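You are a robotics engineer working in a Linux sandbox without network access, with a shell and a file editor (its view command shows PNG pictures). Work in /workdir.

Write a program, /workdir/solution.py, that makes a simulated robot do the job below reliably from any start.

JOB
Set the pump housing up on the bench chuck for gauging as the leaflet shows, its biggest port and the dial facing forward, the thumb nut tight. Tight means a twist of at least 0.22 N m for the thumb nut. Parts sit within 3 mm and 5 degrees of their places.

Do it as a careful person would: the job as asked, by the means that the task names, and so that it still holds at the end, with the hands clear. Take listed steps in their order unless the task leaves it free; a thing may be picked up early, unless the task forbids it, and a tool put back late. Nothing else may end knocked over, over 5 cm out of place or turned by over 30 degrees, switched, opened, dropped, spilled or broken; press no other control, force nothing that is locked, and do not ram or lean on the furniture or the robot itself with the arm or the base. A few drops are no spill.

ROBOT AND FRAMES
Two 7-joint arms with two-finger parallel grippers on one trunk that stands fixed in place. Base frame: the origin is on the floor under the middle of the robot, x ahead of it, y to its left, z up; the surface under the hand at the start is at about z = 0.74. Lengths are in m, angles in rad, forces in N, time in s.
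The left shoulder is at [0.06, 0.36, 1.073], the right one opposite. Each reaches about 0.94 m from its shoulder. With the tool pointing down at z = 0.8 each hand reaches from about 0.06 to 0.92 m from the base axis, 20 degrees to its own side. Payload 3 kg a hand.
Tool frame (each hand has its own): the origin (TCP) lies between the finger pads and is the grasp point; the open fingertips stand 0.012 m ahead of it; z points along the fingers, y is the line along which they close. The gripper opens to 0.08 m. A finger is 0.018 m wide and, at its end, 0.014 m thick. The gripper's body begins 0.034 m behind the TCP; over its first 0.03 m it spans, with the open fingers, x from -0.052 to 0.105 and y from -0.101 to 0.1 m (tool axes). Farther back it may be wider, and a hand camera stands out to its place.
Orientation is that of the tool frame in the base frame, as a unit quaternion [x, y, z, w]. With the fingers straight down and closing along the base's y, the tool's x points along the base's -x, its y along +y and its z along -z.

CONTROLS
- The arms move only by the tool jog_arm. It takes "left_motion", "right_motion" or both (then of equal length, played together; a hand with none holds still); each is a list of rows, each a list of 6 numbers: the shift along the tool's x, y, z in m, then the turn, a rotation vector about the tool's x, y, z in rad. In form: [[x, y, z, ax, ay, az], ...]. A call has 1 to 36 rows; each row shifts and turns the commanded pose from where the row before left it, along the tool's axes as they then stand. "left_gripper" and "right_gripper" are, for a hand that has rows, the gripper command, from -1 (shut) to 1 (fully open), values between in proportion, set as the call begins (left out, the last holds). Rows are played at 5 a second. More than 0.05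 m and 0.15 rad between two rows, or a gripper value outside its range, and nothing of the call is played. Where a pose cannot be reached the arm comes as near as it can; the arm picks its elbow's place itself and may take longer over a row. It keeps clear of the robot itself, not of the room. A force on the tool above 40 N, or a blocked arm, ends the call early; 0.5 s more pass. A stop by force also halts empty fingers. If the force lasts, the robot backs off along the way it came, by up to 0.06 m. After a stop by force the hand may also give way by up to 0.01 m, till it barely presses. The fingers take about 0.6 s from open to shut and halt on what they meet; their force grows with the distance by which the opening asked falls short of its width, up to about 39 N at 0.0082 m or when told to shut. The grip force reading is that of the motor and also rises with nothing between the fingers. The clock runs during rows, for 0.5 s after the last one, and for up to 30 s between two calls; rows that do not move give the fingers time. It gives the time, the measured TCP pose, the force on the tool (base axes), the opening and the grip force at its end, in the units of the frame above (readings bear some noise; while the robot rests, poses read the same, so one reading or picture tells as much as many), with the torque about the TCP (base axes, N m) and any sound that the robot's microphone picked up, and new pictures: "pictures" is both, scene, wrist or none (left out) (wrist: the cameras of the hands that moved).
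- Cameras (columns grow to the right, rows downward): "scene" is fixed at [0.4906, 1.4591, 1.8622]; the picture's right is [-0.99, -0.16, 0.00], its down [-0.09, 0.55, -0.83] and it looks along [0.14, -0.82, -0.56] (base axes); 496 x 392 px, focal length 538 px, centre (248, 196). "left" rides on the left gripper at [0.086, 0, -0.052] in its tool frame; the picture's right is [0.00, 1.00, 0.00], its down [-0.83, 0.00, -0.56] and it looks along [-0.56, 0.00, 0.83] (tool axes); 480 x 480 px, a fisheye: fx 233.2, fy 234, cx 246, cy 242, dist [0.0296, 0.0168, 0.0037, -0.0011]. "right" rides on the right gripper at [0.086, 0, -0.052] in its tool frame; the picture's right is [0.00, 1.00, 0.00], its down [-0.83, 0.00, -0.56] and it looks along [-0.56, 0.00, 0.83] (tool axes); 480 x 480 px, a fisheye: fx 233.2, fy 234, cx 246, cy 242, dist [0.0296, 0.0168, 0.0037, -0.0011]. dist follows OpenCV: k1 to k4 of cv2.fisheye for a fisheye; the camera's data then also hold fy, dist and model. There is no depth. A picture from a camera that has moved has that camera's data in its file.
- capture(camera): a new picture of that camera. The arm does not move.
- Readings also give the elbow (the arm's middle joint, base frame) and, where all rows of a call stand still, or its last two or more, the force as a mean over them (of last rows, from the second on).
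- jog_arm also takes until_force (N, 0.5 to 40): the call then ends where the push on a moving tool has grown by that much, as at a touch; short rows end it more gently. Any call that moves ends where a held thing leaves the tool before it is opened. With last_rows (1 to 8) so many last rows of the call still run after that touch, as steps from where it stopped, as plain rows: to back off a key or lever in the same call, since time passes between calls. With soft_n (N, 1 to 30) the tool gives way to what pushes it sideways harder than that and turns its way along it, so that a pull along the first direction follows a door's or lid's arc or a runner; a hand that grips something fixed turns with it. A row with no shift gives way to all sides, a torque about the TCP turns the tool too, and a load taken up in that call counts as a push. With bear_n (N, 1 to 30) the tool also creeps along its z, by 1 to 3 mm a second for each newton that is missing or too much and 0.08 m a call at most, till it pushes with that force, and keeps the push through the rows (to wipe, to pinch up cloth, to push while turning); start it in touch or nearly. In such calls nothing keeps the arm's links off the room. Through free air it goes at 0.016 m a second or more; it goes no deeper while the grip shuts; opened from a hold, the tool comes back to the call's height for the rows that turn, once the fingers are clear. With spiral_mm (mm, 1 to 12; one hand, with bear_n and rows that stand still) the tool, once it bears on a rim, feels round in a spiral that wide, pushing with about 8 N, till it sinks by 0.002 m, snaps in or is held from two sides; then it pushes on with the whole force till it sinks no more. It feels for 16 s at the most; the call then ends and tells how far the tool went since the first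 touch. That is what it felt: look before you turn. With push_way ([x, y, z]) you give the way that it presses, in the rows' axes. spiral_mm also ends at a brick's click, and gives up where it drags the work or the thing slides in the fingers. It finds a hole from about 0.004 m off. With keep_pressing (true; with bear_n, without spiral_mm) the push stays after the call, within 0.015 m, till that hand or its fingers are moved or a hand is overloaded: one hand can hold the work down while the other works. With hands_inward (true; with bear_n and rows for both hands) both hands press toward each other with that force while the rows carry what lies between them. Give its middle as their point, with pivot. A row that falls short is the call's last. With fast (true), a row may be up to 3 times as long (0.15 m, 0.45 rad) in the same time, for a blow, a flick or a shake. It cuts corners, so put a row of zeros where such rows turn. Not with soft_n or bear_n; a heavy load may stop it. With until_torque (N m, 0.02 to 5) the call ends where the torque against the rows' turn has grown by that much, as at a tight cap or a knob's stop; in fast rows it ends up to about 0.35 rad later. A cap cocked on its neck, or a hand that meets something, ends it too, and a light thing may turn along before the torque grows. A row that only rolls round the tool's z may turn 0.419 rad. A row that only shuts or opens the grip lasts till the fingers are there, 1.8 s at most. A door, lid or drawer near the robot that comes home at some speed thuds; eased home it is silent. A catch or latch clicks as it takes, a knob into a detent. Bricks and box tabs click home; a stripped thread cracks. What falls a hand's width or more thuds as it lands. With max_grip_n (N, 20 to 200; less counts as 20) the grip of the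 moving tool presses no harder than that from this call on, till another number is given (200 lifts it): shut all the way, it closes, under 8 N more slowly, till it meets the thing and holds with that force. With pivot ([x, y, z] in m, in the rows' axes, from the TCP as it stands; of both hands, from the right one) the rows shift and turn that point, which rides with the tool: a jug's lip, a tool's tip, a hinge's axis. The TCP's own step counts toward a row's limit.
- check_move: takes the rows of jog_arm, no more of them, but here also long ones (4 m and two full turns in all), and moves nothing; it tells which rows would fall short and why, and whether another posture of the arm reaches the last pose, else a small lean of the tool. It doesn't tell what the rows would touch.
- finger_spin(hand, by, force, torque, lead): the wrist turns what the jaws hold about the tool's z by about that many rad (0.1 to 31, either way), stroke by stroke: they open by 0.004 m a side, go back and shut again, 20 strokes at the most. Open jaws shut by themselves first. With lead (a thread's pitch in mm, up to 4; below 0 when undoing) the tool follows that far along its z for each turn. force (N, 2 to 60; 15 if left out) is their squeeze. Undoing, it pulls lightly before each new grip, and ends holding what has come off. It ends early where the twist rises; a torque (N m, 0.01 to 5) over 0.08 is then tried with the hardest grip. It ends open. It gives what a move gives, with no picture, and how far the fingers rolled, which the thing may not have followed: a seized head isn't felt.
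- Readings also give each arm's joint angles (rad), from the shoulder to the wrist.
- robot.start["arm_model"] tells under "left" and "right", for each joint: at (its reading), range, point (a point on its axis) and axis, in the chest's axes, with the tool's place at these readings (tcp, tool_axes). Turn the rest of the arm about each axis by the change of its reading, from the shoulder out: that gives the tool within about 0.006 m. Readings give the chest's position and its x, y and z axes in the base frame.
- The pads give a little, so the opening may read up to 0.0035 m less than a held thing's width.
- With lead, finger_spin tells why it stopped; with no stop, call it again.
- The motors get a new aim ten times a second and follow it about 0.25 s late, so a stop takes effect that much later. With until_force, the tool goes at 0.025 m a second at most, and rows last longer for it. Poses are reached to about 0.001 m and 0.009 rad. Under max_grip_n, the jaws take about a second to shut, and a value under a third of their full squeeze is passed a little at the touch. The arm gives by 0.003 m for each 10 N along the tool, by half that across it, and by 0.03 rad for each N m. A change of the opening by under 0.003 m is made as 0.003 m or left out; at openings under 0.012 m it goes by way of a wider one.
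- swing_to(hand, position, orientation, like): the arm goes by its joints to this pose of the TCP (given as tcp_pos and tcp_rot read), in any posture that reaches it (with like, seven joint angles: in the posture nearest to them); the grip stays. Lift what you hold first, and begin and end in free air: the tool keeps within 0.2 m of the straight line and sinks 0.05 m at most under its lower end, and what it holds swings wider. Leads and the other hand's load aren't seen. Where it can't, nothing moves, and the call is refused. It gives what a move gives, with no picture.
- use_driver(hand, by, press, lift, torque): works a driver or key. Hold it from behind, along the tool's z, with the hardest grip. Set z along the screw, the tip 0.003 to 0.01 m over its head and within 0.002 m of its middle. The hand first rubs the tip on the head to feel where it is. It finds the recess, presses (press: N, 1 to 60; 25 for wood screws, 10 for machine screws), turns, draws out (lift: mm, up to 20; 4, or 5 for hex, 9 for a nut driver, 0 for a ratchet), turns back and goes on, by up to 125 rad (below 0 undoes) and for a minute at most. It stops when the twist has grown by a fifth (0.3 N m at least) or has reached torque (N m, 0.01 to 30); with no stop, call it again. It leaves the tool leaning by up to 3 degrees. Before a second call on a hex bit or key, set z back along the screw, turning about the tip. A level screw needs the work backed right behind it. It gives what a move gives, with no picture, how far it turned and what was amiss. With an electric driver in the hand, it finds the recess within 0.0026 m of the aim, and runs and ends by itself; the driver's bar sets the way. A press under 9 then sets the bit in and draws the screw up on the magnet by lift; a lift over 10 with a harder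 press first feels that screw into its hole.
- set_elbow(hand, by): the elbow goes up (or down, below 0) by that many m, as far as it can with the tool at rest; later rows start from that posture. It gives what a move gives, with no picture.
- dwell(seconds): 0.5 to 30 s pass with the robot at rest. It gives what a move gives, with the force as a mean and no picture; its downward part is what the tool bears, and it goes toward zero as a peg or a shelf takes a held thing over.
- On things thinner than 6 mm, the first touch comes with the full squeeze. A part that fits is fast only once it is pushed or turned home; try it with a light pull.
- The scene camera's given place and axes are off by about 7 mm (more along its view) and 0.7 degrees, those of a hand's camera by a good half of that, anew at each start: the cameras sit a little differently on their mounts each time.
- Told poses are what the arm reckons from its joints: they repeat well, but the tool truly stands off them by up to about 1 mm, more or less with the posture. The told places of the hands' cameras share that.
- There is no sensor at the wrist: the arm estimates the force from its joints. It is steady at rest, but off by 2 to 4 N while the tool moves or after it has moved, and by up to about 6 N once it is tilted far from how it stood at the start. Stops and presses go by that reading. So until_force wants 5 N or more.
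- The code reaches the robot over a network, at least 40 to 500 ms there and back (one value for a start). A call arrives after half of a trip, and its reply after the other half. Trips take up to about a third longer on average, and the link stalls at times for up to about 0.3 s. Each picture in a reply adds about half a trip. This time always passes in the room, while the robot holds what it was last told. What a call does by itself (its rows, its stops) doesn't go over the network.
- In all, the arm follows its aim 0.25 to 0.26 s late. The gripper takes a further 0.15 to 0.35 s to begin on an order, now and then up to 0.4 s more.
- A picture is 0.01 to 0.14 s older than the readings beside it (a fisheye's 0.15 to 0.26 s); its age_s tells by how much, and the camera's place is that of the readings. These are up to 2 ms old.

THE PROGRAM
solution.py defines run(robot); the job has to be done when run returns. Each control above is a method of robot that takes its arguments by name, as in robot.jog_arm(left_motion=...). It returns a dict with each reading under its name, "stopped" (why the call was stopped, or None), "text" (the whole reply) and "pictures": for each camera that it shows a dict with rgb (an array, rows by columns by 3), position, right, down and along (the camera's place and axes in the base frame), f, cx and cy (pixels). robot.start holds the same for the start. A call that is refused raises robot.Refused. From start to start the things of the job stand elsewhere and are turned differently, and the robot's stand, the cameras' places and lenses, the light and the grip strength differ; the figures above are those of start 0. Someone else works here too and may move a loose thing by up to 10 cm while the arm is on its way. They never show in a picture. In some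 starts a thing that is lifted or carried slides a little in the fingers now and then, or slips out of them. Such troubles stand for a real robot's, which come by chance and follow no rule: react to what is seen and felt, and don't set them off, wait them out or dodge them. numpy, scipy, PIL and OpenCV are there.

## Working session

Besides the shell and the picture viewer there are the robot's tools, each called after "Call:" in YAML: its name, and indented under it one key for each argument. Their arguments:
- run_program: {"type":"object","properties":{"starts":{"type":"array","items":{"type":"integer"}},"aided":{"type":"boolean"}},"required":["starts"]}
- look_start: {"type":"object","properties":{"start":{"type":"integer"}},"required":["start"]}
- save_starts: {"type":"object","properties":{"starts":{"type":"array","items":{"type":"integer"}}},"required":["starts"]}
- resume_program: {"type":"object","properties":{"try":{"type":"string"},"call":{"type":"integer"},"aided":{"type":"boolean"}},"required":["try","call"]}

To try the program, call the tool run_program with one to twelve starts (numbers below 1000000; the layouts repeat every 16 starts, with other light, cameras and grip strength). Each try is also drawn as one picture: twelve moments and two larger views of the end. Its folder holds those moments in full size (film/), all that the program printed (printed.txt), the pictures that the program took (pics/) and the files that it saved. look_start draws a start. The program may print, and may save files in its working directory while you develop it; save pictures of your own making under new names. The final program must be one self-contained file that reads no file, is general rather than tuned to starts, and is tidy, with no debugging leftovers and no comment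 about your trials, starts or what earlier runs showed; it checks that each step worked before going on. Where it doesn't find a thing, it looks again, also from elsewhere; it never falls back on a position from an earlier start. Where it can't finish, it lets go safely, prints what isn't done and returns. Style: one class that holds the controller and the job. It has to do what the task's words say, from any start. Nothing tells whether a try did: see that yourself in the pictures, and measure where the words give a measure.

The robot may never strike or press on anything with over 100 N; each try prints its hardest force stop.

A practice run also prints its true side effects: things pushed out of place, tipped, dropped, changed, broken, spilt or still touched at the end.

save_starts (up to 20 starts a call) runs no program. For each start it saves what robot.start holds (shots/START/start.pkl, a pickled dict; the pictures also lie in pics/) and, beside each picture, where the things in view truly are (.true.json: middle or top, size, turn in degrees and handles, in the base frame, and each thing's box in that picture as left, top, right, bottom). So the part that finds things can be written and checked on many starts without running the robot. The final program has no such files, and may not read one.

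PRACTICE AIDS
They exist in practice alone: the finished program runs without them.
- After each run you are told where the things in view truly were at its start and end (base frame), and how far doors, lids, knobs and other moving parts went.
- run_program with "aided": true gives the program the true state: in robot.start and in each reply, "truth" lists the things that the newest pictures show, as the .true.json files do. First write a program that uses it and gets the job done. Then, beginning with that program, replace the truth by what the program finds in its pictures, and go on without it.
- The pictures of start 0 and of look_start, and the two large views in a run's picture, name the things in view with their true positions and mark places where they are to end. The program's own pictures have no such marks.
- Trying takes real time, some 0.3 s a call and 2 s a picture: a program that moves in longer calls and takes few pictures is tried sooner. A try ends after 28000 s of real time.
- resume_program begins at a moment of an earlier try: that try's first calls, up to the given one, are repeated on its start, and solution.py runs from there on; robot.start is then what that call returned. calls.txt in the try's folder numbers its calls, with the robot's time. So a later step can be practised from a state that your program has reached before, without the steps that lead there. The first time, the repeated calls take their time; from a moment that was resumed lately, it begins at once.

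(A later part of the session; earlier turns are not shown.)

```bash
cd /workdir; sed -n 300,605p src/e_job.py
```

```text
        return self.hand if abs(across) < 0.1 else HANDS[int(across < 0)]

    # ------------------------------------------------------------ looking

    def view_of(self, hand, picture):
        return make_view(picture, self.tool(hand), self.opening(hand), self.mount[hand], self.bench_tone.get(hand))

    def look(self):
        view = self.view_of(self.hand, self.robot.capture(camera=self.hand)['pictures'][self.hand])
        self.views = self.views[-15:] + [view]
        note_view(self, self.hand, view)  # DEV
        return view

    def look_at(self, target, distance, heading, lean):
        """A picture of a place, or None. The camera stands in the direction heading from the fingers,
        counted from the robot round the hand's own side; the tool leans to look more steeply."""
        side = np.sign(self.shoulder[self.hand][1])
        rotation = turn(Z * -side * heading * DEGREE) @ axes_along(-Z, Y) @ turn(Y * lean * DEGREE)
        camera = rotation @ self.mount[self.hand][:3]
        self.set_opening(80)
        for extra in np.arange(0, 0.2, 0.02):
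            tool = frame(target - camera[:, 2] * (distance + extra) - camera[:, 3], rotation)
            tool = shifted(self.drawn_in(self.drawn_in(shifted(tool, X * 0.02))), X * -0.02)
            if (tool[2, 3] > self.bench + OVER_PARTS and self.strain(self.hand, tool) < np.inf
                    and self.leeway(tool) > 0.02):
                return self.look() if self.travel(tool) else None
        return None

    def weigh(self, thing, pose, spread):
        """Fits a pose to the latest pictures that show it best; scores it by the two likeliest."""
        shape, covers = thing.shape, self.covers(thing)
        views = sorted(self.views[::-1], key=lambda view: -exposure(view, shape, pose, covers))[:3]
        pose = fit(views, shape, pose, spread, covers, ROUGH + FINE)
        scores = [likeness(view, shape, fit([view], shape, pose, KNOWN, covers), covers) for view in views]
        second, best = sorted([0, 0] + scores)[-2:]
        return SimpleNamespace(pose=pose, best=best, score=np.sqrt(best * second))

    def suggest(self, thing, view, around, within):
        """Scored poses of a thing in a picture: standing on the bench or, after a fall, lying
        anyhow on the bench or on the chuck."""
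        chuck = self.the('chuck').pose
        decks = [(0, around, within)]
        if thing.fallen and np.linalg.norm((around - chuck[:3, 3])[:2]) < within + 0.1:
            top = CHUCK_TOP + (JAW_TOP + HOUSING_TOP) * self.the('housing').seated
            decks += [(PLATE_TOP, transform(chuck, Y * -0.02), 0.13), (top, chuck[:3, 3], 0.06)]
        found = []
        for height, centre, reach in decks:
            stances = []
            for up in UPS[thing.kind][:None if thing.fallen else 1]:
                turns = [0] if thing.kind in ROUND and abs(up[2]) == 1 else range(0, 360, 6)
                stances += lying(thing.kind, up, self.bench + height * MM, turns)
            found += search(view, thing.shape, stances, centre, reach, self.covers(thing),
                            FREE if thing.fallen else FLAT)
        return found + self.hunches(thing, view)

    def hunches(self, thing, view):
        """Scored poses of a fallen part that has only dropped straight down, or onto its seat."""
        if not thing.fallen or thing.pose is None:
            return []
        guesses = [shifted(thing.pose, Z * -drop * MM) for drop in range(0, 100, 10)]
        if thing.kind == self.next_kind():
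            seat = self.misfit(thing, self.seats(thing.kind))[0]
            guesses += [shifted(seat, Z * rise * MM) for rise in range(0, ENTRY[thing.kind] + 1, 8)]
        covers = self.covers(thing)
        poses = [fit([view], thing.shape, guess, FREE, covers, ROUGH + FINE) for guess in guesses]
        return [(likeness(view, thing.shape, pose, covers), pose) for pose in poses]

    def best_lead(self, thing, suggestions):
        """The suggested pose that the latest pictures together bear out best, or None."""
        leads = [self.weigh(thing, pose, FREE if thing.fallen else FLAT)
                 for _, pose in distinct(thing.shape, suggestions, 5)]
        if thing.kind in GRASPS:
            leads = [lead for lead in leads if self.room(transform(lead.pose, thing.shape.skin), []) > -0.008]
        log('   leads', thing.kind, ' '.join('%.2f/%.2f' % (lead.score, lead.best) for lead in leads))  # DEV
        return max(leads, key=lambda lead: lead.score + 0.5 * lead.best, default=None)

    def accept(self, thing, lead):
        if lead and lead.score > PRESENT:
            thing.pose, thing.found = lead.pose, True
            log('  found', thing.kind, round(lead.score, 2), show(lead.pose), versus(self, thing.kind, lead.pose))  # DEV
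            self.judge(thing)
        return thing.found

    def review(self, view, but=None):
        """Follows the loose things near the hand, and notes those that are no longer there."""
        for thing in self.things[1:]:
            if thing.found and not thing.seated and thing is not but and thing is not self.load:
                covers = self.covers(thing)
                near = np.linalg.norm((thing.pose - view.tool)[:2, 3]) < 0.2 + thing.shape.radius
                if near and exposure(view, thing.shape, thing.pose, covers) > 0.6:
                    pose = fit([view], thing.shape, thing.pose, FLAT if self.stands_flat(thing) else KNOWN,
                               covers, ROUGH + FINE)
                    score = likeness(view, thing.shape, pose, covers)
                    note_fit(view, thing, score)  # DEV
                    if max(score, likeness(view, thing.shape, thing.pose, covers)) < 0.7 * ABSENT:
                        self.lose(thing, fallen=False)
                    elif score > PRESENT and gap(pose, thing.pose)[0] > 0.004:
                        thing.pose = pose

    def locate(self, thing):
        """Looks from place to place till two pictures agree on where a thing is."""
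        chuck = self.the('chuck').pose[:3, 3]
        last = None if thing.pose is None else transform(thing.pose, thing.shape.centre)
        tour = [(chuck + (x, y, 0), heading) for x, y, heading in (
            (-0.12, 0, 0), (-0.04, 0.22, -70), (-0.04, 0.4, 70), (-0.04, -0.22, -70), (-0.04, -0.4, 70),
            (0.1, 0, 160), (-0.1, 0.55, 0), (-0.1, -0.55, 0))]
        if last is not None:
            tour = [(last, 70), (last, -80)] + sorted(tour, key=lambda stop: np.linalg.norm(stop[0] - last))
        for thing.fallen in sorted({thing.fallen, True}) if thing.kind in GRASPS else [False]:
            for place, heading in tour if thing.kind in GRASPS else tour[:2]:
                self.use(self.hand_for(place))
                view = self.look_at(place, 0.3, heading, 20)
                if view is None:
                    continue
                self.review(view)
                lead = self.best_lead(thing, self.suggest(thing, view, place, 0.35))
                if lead and lead.best > ABSENT:
                    centre = transform(lead.pose, thing.shape.centre)
                    self.use(self.hand_for(centre))
                    for turned in (-90, 30) if thing.fallen or lead.score < PRESENT else ():
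                        view = self.look_at(centre, 0.16 + thing.shape.radius, (heading + turned + 130) % 260 - 130, 5)
                        near = self.suggest(thing, view, centre, 0.05) if view else []
                        lead = self.best_lead(thing, near + [(1, lead.pose)]) or lead
                        if lead.best < PRESENT or lead.score > PRESENT + 0.15:
                            break
                if self.accept(thing, lead):
                    return True
        return False

    def locate_missing(self):
        for thing in self.things:
            if not thing.found and (thing.kind in GRASPS or thing.pose is not None) and not self.locate(thing):
                thing.pose = None

    # ------------------------------------------------------------ getting to know the bench

    def learn_bench_tone(self):
        area = np.stack(np.meshgrid(np.linspace(0.55, 0.9, 40), np.linspace(-0.45, 0.45, 60), self.bench), -1)
        for hand in HANDS:
            view = self.view_of(hand, self.robot.start['pictures'][hand])
            pixels = project(view, transform(inverse(view.camera), area.reshape(-1, 3)))
            columns, rows = pixels[in_picture(view, pixels)].astype(int).T
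            self.bench_tone[hand] = np.median(tones(view.image)[rows, columns], 0)

    def find_fixtures(self, views):
        """Finds the chuck and the leaflet roughly, before the cameras are calibrated."""
        for kind, turns, ahead, spread in (('chuck', range(0, 360, 6), 0.75, (10, 10, 8, 1, 1, 10)),
                                           ('leaflet', range(-48, 49, 4), 1.05, FLAT)):
            thing = self.the(kind)
            shape, covers = thing.shape, self.covers(thing)
            found = [entry for view in views for entry in
                     search(view, shape, lying(kind, Z, self.bench, turns), X * ahead, 0.45, covers, spread)]
            agreed = [(np.mean([likeness(view, shape, fit([view], shape, pose, FREE, covers, ROUGH + FINE), covers)
                                for view in views] + [score]), pose) for score, pose in distinct(shape, found, 5)]
            score, thing.pose = max(agreed, key=lambda entry: entry[0], default=(0, None))
            thing.found = score > PRESENT
            log(kind, score, show(thing.pose))  # DEV

    def calibrate(self):
        """Finds the camera's true mount and the chuck's pose from views of it from several sides."""
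        chuck = self.the('chuck')
        target = transform(chuck.pose, Z * CHUCK_TOP * MM)
        views = [self.look_at(target, 0.2, heading, lean)
                 for heading, lean in ((-60, 15), (0, -15), (50, 20), (100, -15), (150, 25), (190, 0))]
        views = [view for view in views if view]
        if len(views) < 3:
            return False
        covers = self.covers(chuck)
        seen = [inverse(view.camera) @ fit([view], chuck.shape, chuck.pose, (10, 10, 10, 1, 1, 1), covers,
                                           ((14, 5),) + ROUGH + FINE) for view in views]

        def arrange(numbers):
            return [view.tool @ MOUNT @ twist(numbers[:6]) for view in views], chuck.pose @ twist(numbers[6:])

        def disagreement(numbers):
            cameras, pose = arrange(numbers)
            errors = [inverse(pose) @ camera @ sighting for camera, sighting in zip(cameras, seen)]
            misses = [np.r_[error[:3, 3], 0.1 * turn_vector(error)] for error in errors]
            return np.concatenate(misses + [0.02 * numbers]) / MM

        rough = least_squares(disagreement, np.zeros(12), loss='soft_l1').x
        numbers = rough + adjust(views, chuck.shape, lambda step: arrange(rough + step),
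                                 np.repeat((0.003, 0.01) * 2, 3), covers, FINE)
        pose = arrange(numbers)[1]
        score = np.median([likeness(view, chuck.shape, pose, covers) for view in views])
        log('calibrated', self.hand, len(views), numbers[:6] * 1e3, show(pose), score)  # DEV
        if score > 0.6:
            self.mount[self.hand] = MOUNT @ twist(numbers[:6])
            chuck.pose = self.datum[self.hand] = pose
            self.bench = pose[2, 3]
        return score > 0.6

    def get_bearings(self):
        """Finds the chuck, calibrates both cameras on it and looks over the bench for the parts."""
        self.learn_bench_tone()
        views = [self.view_of(hand, self.robot.start['pictures'][hand]) for hand in HANDS]
        self.find_fixtures(views)
        overviews = []
        for hand in HANDS[::-1]:
            self.use(hand)
            side = np.sign(self.shoulder[hand][1])
            for x, y in ((0.6, 0.1), (0.68, 0.25), (0.52, 0), (0.66, 0)):
                if self.the('chuck').found and self.calibrate():
                    break
                self.views = []
                self.travel(frame((x, side * y, self.bench + 0.38), axes_along(-Z, Y)))
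                self.find_fixtures([self.look()])
            require(hand in self.datum, 'the chuck was not found')
            place = self.the('chuck').pose[:3, 3] + (-0.04, side * 0.24, 0)
            self.look_at(place, 0.3, 70, 20)
            overviews += [(self.views[-1], place), (self.views[1], self.the('chuck').pose[:3, 3])]
        for thing in self.things[1:]:
            found = [(1, thing.pose)] if thing.found else [
                entry for view, place in overviews for entry in self.suggest(thing, view, place, 0.32)]
            thing.found = False
            self.accept(thing, self.best_lead(thing, found))
        self.locate_missing()
        # The bench reaches at least as far as the things that stand on it.
        places = np.array([thing.pose[:2, 3] for thing in self.things if thing.found])
        grid = self.the('chuck').pose[:2, 3] + np.mgrid[-0.28:0.11:0.04, -0.48:0.49:0.04].reshape(2, -1).T
        self.spots = grid[((grid > places.min(0) - 0.01) & (grid < places.max(0) + 0.01)).all(1)]

    # ------------------------------------------------------------ choosing how to hold a part

    def pose_cost(self, hand, thing, grasp, pose, rise, limit=np.inf, slack=0.0):
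        """What it costs to have the part in this grasp at a pose and to raise it from there."""
        tool = pose @ grasp.pose
        cost = 1.5 * (1 + tool[2, 2])
        if cost >= limit or tool[2, 2] > -0.15:
            return np.inf
        raised = shifted(tool, Z * rise * MM)
        cost += self.strain(hand, tool) + self.strain(hand, raised)
        if cost >= limit:
            return np.inf
        obstacles = self.covers(thing)
        backed = tool @ frame(Z * -0.025)
        if any(self.finger_room(at, grasp.opening, obstacles) < 0.0015 - slack for at in (tool, backed)):
            return np.inf
        body = min(self.hand_room(hand, at, obstacles) for at in (tool, backed, raised))
        return np.inf if body < 0.004 - slack else cost + max(0, 0.018 - body) * 60

    def plan(self, things, grasps, goals, rise):
        """The best hand, part and grasp that serve both where the part lies and at a goal, or None."""
        options = []
        for hand in HANDS:
            for thing in things:
                side = np.sign(self.shoulder[hand][1])
                crossing = max(0, side * (self.the('chuck').pose - thing.pose)[1, 3])
                for grasp in grasps:
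                    eye = unit(grasp.pose[:3, :3] @ MOUNT[:3, 3])
                    base = grasp.cost + 0.8 * (1 - eye[2]) + 0.2 * (hand != self.hand) + 4 * crossing
                    options.append((base + 1.5 * (1 + (thing.pose @ grasp.pose)[2, 2]), base, hand, thing, grasp))
        best, lowest = None, np.inf
        for least, base, hand, thing, grasp in sorted(options, key=lambda option: option[0]):
            if least >= lowest:
                break
            if min((goal @ grasp.pose)[2, 2] for goal in goals) > -0.15:
                continue
            first = base + self.pose_cost(hand, thing, grasp, thing.pose, 30, lowest - base)
            for goal in goals if first < lowest else ():
                cost = first + self.pose_cost(hand, thing, grasp, goal, rise, lowest - first)
                if cost < lowest:
                    best, lowest = SimpleNamespace(hand=hand, thing=thing, grasp=grasp, cost=cost, goal=goal), cost
        return best

    def layings(self, thing):
        """Lists of poses in which to lay a part aside, those nearest to upright first."""
        others = [transform(pose, shape.skin)[:, :2] for shape, pose in self.covers(thing)]
        clear = np.array([min(np.linalg.norm(points - spot, axis=1).min() for points in others)
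                          for spot in self.spots])
        merit = np.minimum(clear, 0.13) - 0.1 * np.linalg.norm(self.spots - thing.pose[:2, 3], axis=1)
        spots = []
        for index in np.argsort(-merit):
            apart = all(np.linalg.norm(self.spots[index] - spot) > 0.07 for spot in spots)
            if apart and clear[index] > thing.shape.radius + 0.01 and merit[index] > merit.max() - 0.035:
                spots.append(self.spots[index])
        groups = {}
        for up in UPS[thing.kind]:
            if thing.kind == 'dial' and up[2] == 1:
                places = [rest.pose[:2, 3] for rest in self.every('rest') if rest.found]
            else:
                places = spots[:3]
            as_now = np.dot(unit(up), thing.pose[2, :3]) > 0.9
            groups.setdefault((-round(up[2]), as_now), []).extend(
                shifted(pose, (*place, 0)) for place in places
                for pose in lying(thing.kind, up, self.bench, range(0, 360, 30)))
        return [groups[rank] for rank in sorted(groups) if groups[rank]]

    def scheme(self, things, detours):
        """The first step of a way to seat one of the parts after laying it down so many times."""
        kind = things[0].kind
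        if detours == 0:
            return self.plan(things, GRASPS[kind], self.seats(kind), ENTRY[kind] + 10)
        for thing in things:
            start = thing.pose
            for goals in self.layings(thing):
                plans = []
                for _ in range(6):
                    plan = goals and self.plan([thing], GRASPS[kind] + TURNING_GRASPS[kind], goals, 20)
                    if not plan:
                        break
                    thing.pose = plan.goal
                    onward = self.scheme([thing], detours - 1)
                    thing.pose = start
                    if onward:
                        plan.cost += onward.cost
```

```bash
cd /workdir; cat src/a_geometry.py src/b_models.py src/d_grasps.py
```

```text
"""Sets a pump housing up on a bench chuck for gauging.

The parts are found by fitting edge models to the pictures of the hand cameras. Each part is
picked up, lined up with its seat in one picture that shows both, pressed home and checked.
"""
from functools import lru_cache
from types import SimpleNamespace

import cv2
import numpy as np
from numpy.lib.stride_tricks import sliding_window_view
from scipy.optimize import least_squares
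from scipy.spatial import ConvexHull
from scipy.spatial.transform import Rotation

MM = 0.001
DEGREE = np.pi / 180
X, Y, Z = np.eye(3)


# ---------------------------------------------------------------- frames

def unit(vector):
    vector = np.asarray(vector, float)
    return vector / (np.linalg.norm(vector, axis=-1, keepdims=True) + 1e-12)


def frame(position=(0, 0, 0), rotation=None):
    pose = np.eye(4)
    pose[:3, 3] = position
    if rotation is not None:
        pose[:3, :3] = rotation
    return pose


def turn(vector):
    return cv2.Rodrigues(np.array(vector, float))[0]


def turn_vector(rotation):
    return Rotation.from_matrix(rotation[:3, :3]).as_rotvec()


def twist(step):
    return frame(step[:3], turn(step[3:]))


def inverse(pose):
    return frame(-pose[:3, :3].T @ pose[:3, 3], pose[:3, :3].T)


def transform(pose, points):
    return np.asarray(points) @ pose[:3, :3].T + pose[:3, 3]


def shifted(pose, offset):
    return frame(pose[:3, 3] + offset, pose[:3, :3])


def level(x, y, z, degrees=0):
    return frame((x, y, z), turn(Z * degrees * DEGREE))


def axes_along(z, y):
    """The rotation whose z is as given and whose y is as near to the given one as can be."""
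    z = unit(z)
    x = unit(np.cross(y, z))
    return np.column_stack([x, np.cross(z, x), z])


def swing(start, end):
    """The shortest turn that takes one direction to another, as a rotation vector."""
    axis = np.cross(start, end)
    return unit(axis) * np.arctan2(np.linalg.norm(axis), start @ end)


def gap(first, second):
    """The distance and the angle between two poses."""
    return (np.linalg.norm(first[:3, 3] - second[:3, 3]),
            np.linalg.norm(turn_vector(first[:3, :3].T @ second[:3, :3])))


# ---------------------------------------------------------------- shapes (drawn in mm)
# An edge point is a row: place, direction, the way to its darker side (or zeros), and the
# signed radius of the rod whose outline it stands for (or zero).

def edge_rows(places, directions, dark=0.0, radius=0.0):
    ones = np.ones_like(places)
    return np.hstack([places * MM, directions * ones, dark * ones, radius * MM * ones[:, :1]])


def line(start, end, count, dark=0.0, trim=0.15, radius=0.0):
    start, end = np.array(start, float), np.array(end, float)
    places = start + np.linspace(trim, 1 - trim, count)[:, None] * (end - start)
    return edge_rows(places, unit(end - start), dark, radius)


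def rod(start, end, radius, count):
    return np.vstack([line(start, end, count, trim=0, radius=side * radius) for side in (1, -1)])


def ring(centre, radius, count, dark=0, span=(0, 360), axes=np.eye(3)):
    """A circle; dark is 1 where it is darker outside and -1 where it is darker inside."""
    angles = (span[0] + (np.arange(count) + 0.5) / count * (span[1] - span[0])) * DEGREE
    outward = np.outer(np.cos(angles), axes[:, 0]) + np.outer(np.sin(angles), axes[:, 1])
    return edge_rows(centre + radius * outward, np.cross(axes[:, 2], outward), dark * outward)


def outline(corners, z, counts, dark=0, trim=0.15):
    """The sides of a level polygon whose corners run counter-clockwise."""
    points = [np.array([*corner, z], float) for corner in corners]
    return np.vstack([line(a, b, count, dark * np.cross(unit(b - a), Z), trim)
                      for a, b, count in zip(points, points[1:] + points[:1], counts)])


def rectangle(x0, x1, y0, y1, degrees=0):
    return np.array([[x0, y0], [x1, y0], [x1, y1], [x0, y1]]) @ turn(Z * degrees * DEGREE)[:2, :2].T


def polar(radius, degrees, z):
    return np.array([radius * np.cos(degrees * DEGREE), radius * np.sin(degrees * DEGREE), z])


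def prism(corners, low, high):
    return np.array([[*corner, z] for corner in corners for z in (low, high)], float)


def box(x0, x1, y0, y1, low, high):
    return prism(rectangle(x0, x1, y0, y1), low, high)


def cylinder(start, end, radius, sides=12):
    axes = axes_along(np.subtract(end, start), (0.3, 0.9, 0.1))
    rim = np.array([axes @ polar(radius, 360 * k / sides, 0) for k in range(sides)])
    return np.vstack([rim + start, rim + end])


def skin_points(hull, spacing):
    points = []
    for corners in hull.points[hull.simplices]:
        count = int(2 * np.linalg.norm(corners - corners[[1, 2, 0]], axis=1).max() / spacing) + 1
        a, b = np.tril_indices(count + 1)
        points.append(np.column_stack([count - a, a - b, b]) @ corners / count)
    points = np.vstack(points)
    kept = np.unique(np.round(points / spacing), axis=0, return_index=True)[1]
    return np.vstack([hull.points[hull.vertices], points[kept]])


def make_shape(solids, edges=(), colours=(), spacing=8):
    """A body made of convex solids, each given by its corners, with the edges that it shows."""
    hulls = [ConvexHull(corners * MM) for corners in solids]
    planes = [np.unique(hull.equations.round(6) + 0.0, axis=0) for hull in hulls]
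    corners = np.vstack(solids) * MM
    centre = (corners.min(0) + corners.max(0)) / 2
    return SimpleNamespace(
        planes=np.vstack(planes), starts=np.cumsum([0] + [len(group) for group in planes[:-1]]),
        skin=np.vstack([skin_points(hull, spacing * MM) for hull in hulls]),
        edges=np.vstack(edges) if len(edges) else None, colours=colours, centre=centre, sights={},
        radius=np.linalg.norm(corners - centre, axis=1).max())


def distance_to(shape, points):
    """A lower bound on how far points, in the shape's frame, are from it."""
    heights = points @ shape.planes[:, :3].T + shape.planes[:, 3]
    return np.maximum.reduceat(heights, shape.starts, axis=-1).min(-1)


def screened(shape, points, eye, grow):
    """Which points, in the shape's frame, it hides from the eye if it is so much thicker."""
    normals = shape.planes[:, :3].T
    height = points @ normals + (shape.planes[:, 3] - grow)
    slope = (eye - points) @ normals
    crossing = -height / np.where(np.abs(slope) < 1e-12, 1e-12, slope)
    enters = np.maximum.reduceat(np.where(slope < 0, crossing, 0), shape.starts, axis=-1)
    leaves = np.minimum.reduceat(np.where(slope < 0, 1, crossing), shape.starts, axis=-1)
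    return (np.maximum(enters, 0) < np.minimum(leaves, 1)).any(-1)


PLATE_TOP, CHUCK_TOP, JAW_SEAT, JAW_TOP = 15.3, 73.5, 37.0, 16.3
POST_Y, POST_SHOULDER = -97.0, 225.5
HOUSING_FLOOR, HOUSING_TOP = 34.0, 88.0
ARM_TOP, ARM_REACH = 14.1, 97.0
REST_TOP, DIAL_OVER_SEAT, NUT_THREAD = 50.0, 34.3, 7.5
SLOTS = (-60, 60, 180)
FEET = (-124.2, -14.4, 97.4)
FACING = axes_along(X, Y)


def chuck_shape():
    """The chuck with its plate and post; the origin lies on the bench under its middle."""
    plate = rectangle(-83.7, 83.7, -129.4, 89.0)
    square = rectangle(-6, 6, POST_Y - 6, POST_Y + 6)
    post = [np.array([0, POST_Y, POST_SHOULDER + z]) for z in (-POST_SHOULDER, -40, -4, 0, 15, 26, 29)]
    solids = [prism(plate, 0, PLATE_TOP), cylinder((0, 0, 0), Z * 28.8, 74.2, 20),
              cylinder((0, 0, 0), Z * CHUCK_TOP, 53.4, 20), cylinder(post[0], post[3], 12.9),
              cylinder(post[0], post[0] + Z * 30, 18), cylinder(post[3], post[6], 3.9, 8),
              prism(square, POST_SHOULDER, POST_SHOULDER + 11.4)]
    edges = [outline(plate, PLATE_TOP, (12,) * 4), ring(Z * 28.8, 74.2, 36), ring(Z * CHUCK_TOP, 53.4, 40),
             rod(post[1], post[2], 12.9, 6), ring(post[3], 12.8, 24), rod(post[4], post[5], 3.95, 5),
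             ring(post[6], 3.0, 8), outline(square, POST_SHOULDER, (3,) * 4, trim=0.25)]
    edges += [ring((x, y, 16.9), 7.83, 10, -1) for x in (-70, 70) for y in (-115, 75)]
    for slot in SLOTS:
        edges.append(outline(rectangle(12.15, 52, -10.65, 10.65, slot), CHUCK_TOP, (12, 0, 12, 8), -1))
        edges.append(ring(polar(-41, slot, CHUCK_TOP), 5.05, 8))
        solids += [cylinder(polar(radius, slot, CHUCK_TOP), polar(radius, slot, CHUCK_TOP + 10), 3.2, 6)
                   for radius in (JAW_SEAT - 9, JAW_SEAT + 9)]
    return make_shape(solids, edges, ['grey'], 12)


def jaw_shape():
    """A top jaw; the origin lies under it between the holes and x points to the nose."""
    body = [(-18, -10.3), (25.85, -10.3), (31.8, 0), (25.85, 10.3), (-18, 10.3)]
    nose = [polar(-17.4, angle, 0)[:2] + (JAW_SEAT, 0) for angle in range(-30, 31, 15)]
    nose += [(28.5, -2.5), (28.5, 2.5)]
    edges = [outline(body, z, (10, 3, 3, 10, 6)) for z in (0, JAW_TOP)]
    edges += [line((*corner, 0), (*corner, JAW_TOP), 3, trim=0.25) for corner in body]
    edges += [ring((x, 0, z), 3.7, 14, -1) for x in (-9, 9) for z in (0, JAW_TOP)]
    edges += [outline(nose, 28.2, (2,) * 7, trim=0.25)]
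    edges += [line((*nose[k], JAW_TOP), (*nose[k], 28.2), 3, trim=0.25) for k in (0, 4)]
    return make_shape([prism(body, 0, JAW_TOP), prism(nose, JAW_TOP, 28.2)], edges, ['grey'], 5)


def housing_shape():
    """The pump housing; the origin lies under its bore and the biggest port faces -x."""
    holes = (-164.5, -132.5, -67.5, 22.6, 107.5)
    top = Z * HOUSING_TOP
    solids = [np.vstack([prism(rectangle(36.9, 45.3, -12, 12, angle), 46, HOUSING_TOP),
                         prism(rectangle(36.9, 40.2, -10.7, 10.7, angle), 12, 13)]) for angle in range(0, 360, 30)]
    solids += [cylinder((0, 0, 0), Z * 12, 29.1), cylinder(Z * 12, Z * HOUSING_FLOOR, 41),
               prism(rectangle(44, 59, -14, 14, 85), 45, 78), prism(rectangle(44, 53, -11, 11, 127), 42, 76)]
    edges = [ring(top, 36.8, 48), ring(Z * HOUSING_FLOOR, 18.8, 16), ring(Z * HOUSING_FLOOR, 36.2, 20),
             ring(Z * 0, 29.1, 24), ring(Z * 0, 18.8, 20), ring(Z * 12, 41.9, 24), rod(Z * 52, Z * 84, 47.5, 3)]
    for angle, following in zip(holes, holes[1:] + (holes[0] + 360,)):
        edges.append(ring(polar(44.5, angle, HOUSING_TOP), 1.95, 10, -1))
        edges.append(ring(polar(44.5, angle, HOUSING_TOP), 6.0, 5, span=(angle - 45, angle + 45)))
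        if following - angle > 40:
            edges.append(ring(top, 47.15, int(following - angle) // 7, span=(angle + 13, following - 13)))
    for angle in FEET:
        foot = polar(47.25, angle, 0)
        solids.append(cylinder(foot, foot + Z * 35, 12.65, 8))
        edges += [ring(foot, 12.65, 12), ring(foot, 3.85, 8, -1), rod(foot + Z * 4, foot + Z * 31, 12.65, 3)]
    for angle, z, out, radius in ((179.6, 55.2, 63.1, 18.2), (-100.4, 59.8, 63.3, 16.5), (-9.8, 50.8, 59.4, 11.5),
                                  (-150.2, 39.8, 59.4, 10.9), (172.1, 22, 52.5, 8.4), (151, 75.2, 57.4, 7.1)):
        mouth, outward = polar(out, angle, z), polar(1, angle, 0)
        solids.append(cylinder(polar(42, angle, z), mouth, radius, 8))
        edges.append(ring(mouth, radius, int(radius), axes=axes_along(outward, Z)))
        if radius > 15:
            edges += [ring(mouth, 10.9, 8, axes=axes_along(outward, Z)),
                      rod(mouth - 9 * outward, mouth - 2 * outward, radius, 2)]
    return make_shape(solids, edges, ['grey'], 10)


def disc_shape():
    return make_shape([cylinder((0, 0, 0), Z * 17.2, 36.1, 20), cylinder((0, 0, 0), Z * 69.5, 11.75)],
                      [ring(Z * 17.2, 36.15, 40), ring(Z * 1.7, 36.1, 32), rod(Z * 6, Z * 14, 36.15, 3),
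                       ring(Z * 18.3, 11.85, 16), ring(Z * 69.5, 11.6, 16), rod(Z * 23, Z * 66, 11.8, 10)], ['red'])


def arm_shape():
    """The gauge arm; the origin lies under the square hole and x points to the round one."""
    bar = rectangle(-14.9, 111.4, -12.9, 12.9)
    edges = [outline(bar, z, (20, 5, 20, 5), trim=0.1) for z in (0, ARM_TOP)]
    edges += [outline(rectangle(-7.55, 7.55, -7.55, 7.55), ARM_TOP, (8,) * 4, 1),
              ring((ARM_REACH, 0, ARM_TOP), 4.0, 12)]
    edges += [line((*corner, 0), (*corner, ARM_TOP), 2, trim=0.3) for corner in bar]
    return make_shape([prism(bar, 0, ARM_TOP)], edges, ['blue'])


def nut_shape():
    return make_shape([cylinder(Z * 12.9, Z * 28.1, 16.4, 16), cylinder((0, 0, 0), Z * 13, 10.3)],
                      [ring(Z * 28.1, 4.45, 12), ring(Z * 28.1, 16.4, 36), ring(Z * 12.9, 16.4, 24),
                       rod(Z * 15, Z * 26, 16.8, 4), ring(Z * 0, 10.3, 20), ring(Z * 0, 4.4, 10),
                       ring(Z * 12.8, 10.4, 14), rod(Z * 2, Z * 11, 10.3, 3)], ['black', 'yellow'], 5)


def dial_shape():
    """The dial gauge; the origin lies on the stem's axis in the middle and the face looks along -x."""
    solids = [np.vstack([cylinder(X * -12.1, X * -5.5, 26, 20), cylinder(X * -11.2, X * -5.5, 27.8, 20)]),
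              np.vstack([cylinder(X * -5.5, X * 9, 27, 20), cylinder(X * -5.5, X * 10.9, 25, 20)]),
              cylinder(Z * -53.6, Z * 34.4, 3.8, 8), cylinder(Z * -DIAL_OVER_SEAT, Z * -20, 7.3, 8),
              cylinder(Z * -79, Z * -20, 1.9, 6)]
    edges = [ring(X * x, radius, count, dark, axes=FACING) for x, radius, count, dark in (
        (-12.1, 25.27, 48, 1), (-11.2, 28.4, 30, -1), (-5.4, 27.1, 30, 0), (9, 27.05, 24, 0), (10.9, 25.05, 30, 0))]
    edges += [rod(X * -2, X * 7, 27.05, 2), ring(Z * 34.4, 3.95, 8), ring(Z * -DIAL_OVER_SEAT, 7.4, 8),
              rod(Z * -36, Z * -52, 3.9, 6), rod(Z * -57, Z * -76, 2, 6)]
    return make_shape(solids, edges, ['grey'], 6)


def rest_shape():
    block = rectangle(-30, 30, -35, 35)
    edges = [outline(block, z, (8,) * 4) for z in (0, REST_TOP)]
    edges += [line((*corner, 0), (*corner, REST_TOP), 5) for corner in block]
    return make_shape([prism(block, 0, REST_TOP)], edges, ['yellow'], 10)


def leaflet_shape():
    """The leaflet's stand; the origin lies under the middle of its front edge."""
    face = [(0, -210, 0), (0, 210, 0), (140, 210, 262), (140, -210, 262)]
    edges = [line(face[k], face[(k + 1) % 4], count, trim=0.04) for k, count in enumerate((40, 20, 20, 20))]
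    return make_shape([np.array(face + [(200, -210, 0), (200, 210, 0)], float)], edges, ['grey'], 40)


@lru_cache(maxsize=None)
def finger_shape(opening):
    """Both fingers, opened by so many mm, in the tool's frame."""
    tip = box(-9.5, 9.5, 0, 14, -8, 12)
    shank = np.vstack([box(-10.5, 10.5, 5, 15, -8, -7), box(-10.5, 10.5, 5, 27, -36, -24)])
    return make_shape([(corners + Y * opening / 2) * (1, side, 1) for corners in (tip, shank)
                       for side in (1, -1)], spacing=6)


SHAPES = dict(chuck=chuck_shape(), jaw=jaw_shape(), housing=housing_shape(), disc=disc_shape(),
              arm=arm_shape(), nut=nut_shape(), dial=dial_shape(), rest=rest_shape(),
              leaflet=leaflet_shape())
GRIPPER = make_shape([np.vstack([box(-21, 21, -101, 101, -35, -34), box(-32, 32, -103, 101, -105, -80)]),
                      box(-53, -26, -18, 18, -78, -36)], spacing=10)
WRIST = make_shape([box(70, 107, -15, 15, -82, -43), cylinder((25, 0, -92), (75, 0, -72), 7, 6),
                    cylinder(Z * -105, Z * -265, 47), box(-42, 42, 25, 90, -146, -105),
                    box(-8, 8, -98, -40, -126, -105)], spacing=12)


# ---------------------------------------------------------------- ways to hold and to lay the parts

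ALL_ROUND = range(-180, 180, 10)
# For each way that a part can lie, the direction in its own frame that then points up.
UPS = dict(jaw=[Z, X, Y, -Y, (0.3, 0, -0.95)], disc=[Z, X, (0.9, 0, -0.43)], arm=[Z, Y, X], nut=[Z, X, -Z],
           dial=[Z, -X, X, (0, 0.96, 0.29), (0, -0.96, 0.29)], rest=[Z], leaflet=[Z], chuck=[Z],
           housing=[Z, -Z, *(unit(polar(1, angle, rise)) for angle, rise in (
               (-144, 0.13), (-49, 0.06), (130, 0.04), (111, 0.42), (40, -0.04), (9, 0.48), (-95, 0), (-34, 0.39),
               (0, 0), (171, 0), (75, 0.14)))])
ROUND = ('disc', 'nut')


def lying(kind, up, height, turns):
    """The poses, one for each turn, of a part that lies over the origin with this side up."""
    shape = SHAPES[kind]
    rotation = axes_along(up, Y if abs(up[1]) < 0.5 else X).T
    offset = -(rotation @ shape.centre) * (1, 1, 0) - Z * (shape.skin @ rotation[2]).min()
    if up[2] == 1:
        offset = Z * (REST_TOP + DIAL_OVER_SEAT) * MM * (kind == 'dial')
    return [level(0, 0, height, degrees) @ frame(offset, rotation) for degrees in turns]


def pinches(point, closing, width, leans, backs=(0,), toward=-Z, cost=0.0, room=7):
    """Tool poses, in a part's frame, that close across a point along an axis. The fingers lean
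    about that axis, stand back from the point and open by room to each side; all in mm."""
    grasps = []
    for lean in leans:
        along = turn(closing * lean * DEGREE) @ toward
        for back in backs:
            for side in (1, -1):
                pose = frame((np.array(point) - back * along) * MM, axes_along(along, side * closing))
                grasps.append(SimpleNamespace(pose=pose, width=width, opening=min(80, round(width + 2 * room)),
                                              cost=cost + 0.03 * (back - backs[0])))
    return grasps


def fitting_grasps():
    """The grasps with which parts are put on their seats."""
    grasps = {kind: [] for kind in ('jaw', 'housing', 'disc', 'arm', 'nut', 'dial')}
    for x, cost in ((5, 0), (-6, 0.4), (15, 0.4)):
        for room, extra in ((7, 0), (3.5, 0.3)):
            grasps['jaw'] += pinches((x, 0, 11), Y, 20.6, ALL_ROUND, (3.5, 6.5), cost=cost + extra, room=room)
    for angle, cost in ((45, 0), (55, 0.05), (-35, 0), (-45, 0.05), (-10, 0.1), (125, 0.2)):
        grasps['housing'] += pinches(polar(42, angle, 78), polar(1, angle, 0), 11.5, range(-20, 21, 10),
                                     cost=cost, room=5.5)
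    for angle in range(0, 180, 15):
        across = polar(1, angle, 0)
        grasps['disc'] += pinches(Z * 60, across, 23.1, range(-40, 41, 10))
        grasps['nut'] += pinches(Z * 21, across, 33, (0,))
    for x, cost in ((35, 0), (50, 0.2), (22, 0.2), (70, 0.5), (90, 0.8)):
        grasps['arm'] += pinches((x, 0, 11), Y, 25.8, range(-30, 31, 10), (3.5, 6.5), cost=cost)
    for tilt in (0, -15, 15, -30, 30):
        roll = turn(X * tilt * DEGREE)
        grasps['dial'] += pinches((0, 0, 0), roll @ Y, 56, range(-70, 71, 10), (0, 4), roll @ -Z, abs(tilt) / 60)
    grasps['dial'] += pinches((0, 0, 0), X, 23, range(-70, 71, 10), (3,), cost=0.8)
    return grasps


def turning_grasps():
    """Further grasps, with which parts are only turned over or moved to a free place."""
    grasps = {kind: [] for kind in GRASPS}
    for x in (-6, 6):
        grasps['jaw'] += pinches((x, 0, 8), Z, JAW_TOP, ALL_ROUND, (3, 6), toward=X, room=5)
    grasps['jaw'] += pinches((6.9, 0, 9), X, 49.8, ALL_ROUND, (4, 7), cost=0.3, room=6)
    for angle in range(0, 360, 10):
        grasps['housing'] += pinches(polar(42, angle, 80), polar(1, angle, 0), 11.5, range(-50, 51, 10), room=5.5)
    for angle in FEET:
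        grasps['housing'] += pinches(polar(50, angle, 10), polar(1, angle + 90, 0), 25.3, range(-70, 71, 10), (0, 3), Z)
    for angle in range(0, 180, 15):
        across = polar(1, angle, 0)
        grasps['disc'] += pinches(Z * 58, across, 23.1, range(-90, 91, 10), (0, 4))
        grasps['nut'] += pinches(Z * 20.5, across, 33, ALL_ROUND, (0, 4))
    for x in (0, 48, 96):
        grasps['arm'] += pinches((x, 0, 7), Y, 25.8, ALL_ROUND, (3, 7.5))
        grasps['arm'] += pinches((x, 0, 7), Z, ARM_TOP, ALL_ROUND, (3,), toward=X)
    return grasps


def workable(grasps):
    """Only the grasps in which the open hand comes on without touching the part."""
    def clear(shape, grasp):
        fingers = transform(grasp.pose, finger_shape(grasp.opening).skin)
        return (distance_to(GRIPPER, transform(inverse(grasp.pose), shape.skin)).min() > 3 * MM
                and all(distance_to(shape, fingers - back * MM * grasp.pose[:3, 2]).min() > MM for back in (0, 12)))

    return {kind: [grasp for grasp in options if clear(SHAPES[kind], grasp)] for kind, options in grasps.items()}


GRASPS = workable(fitting_grasps())
TURNING_GRASPS = workable(turning_grasps())
```

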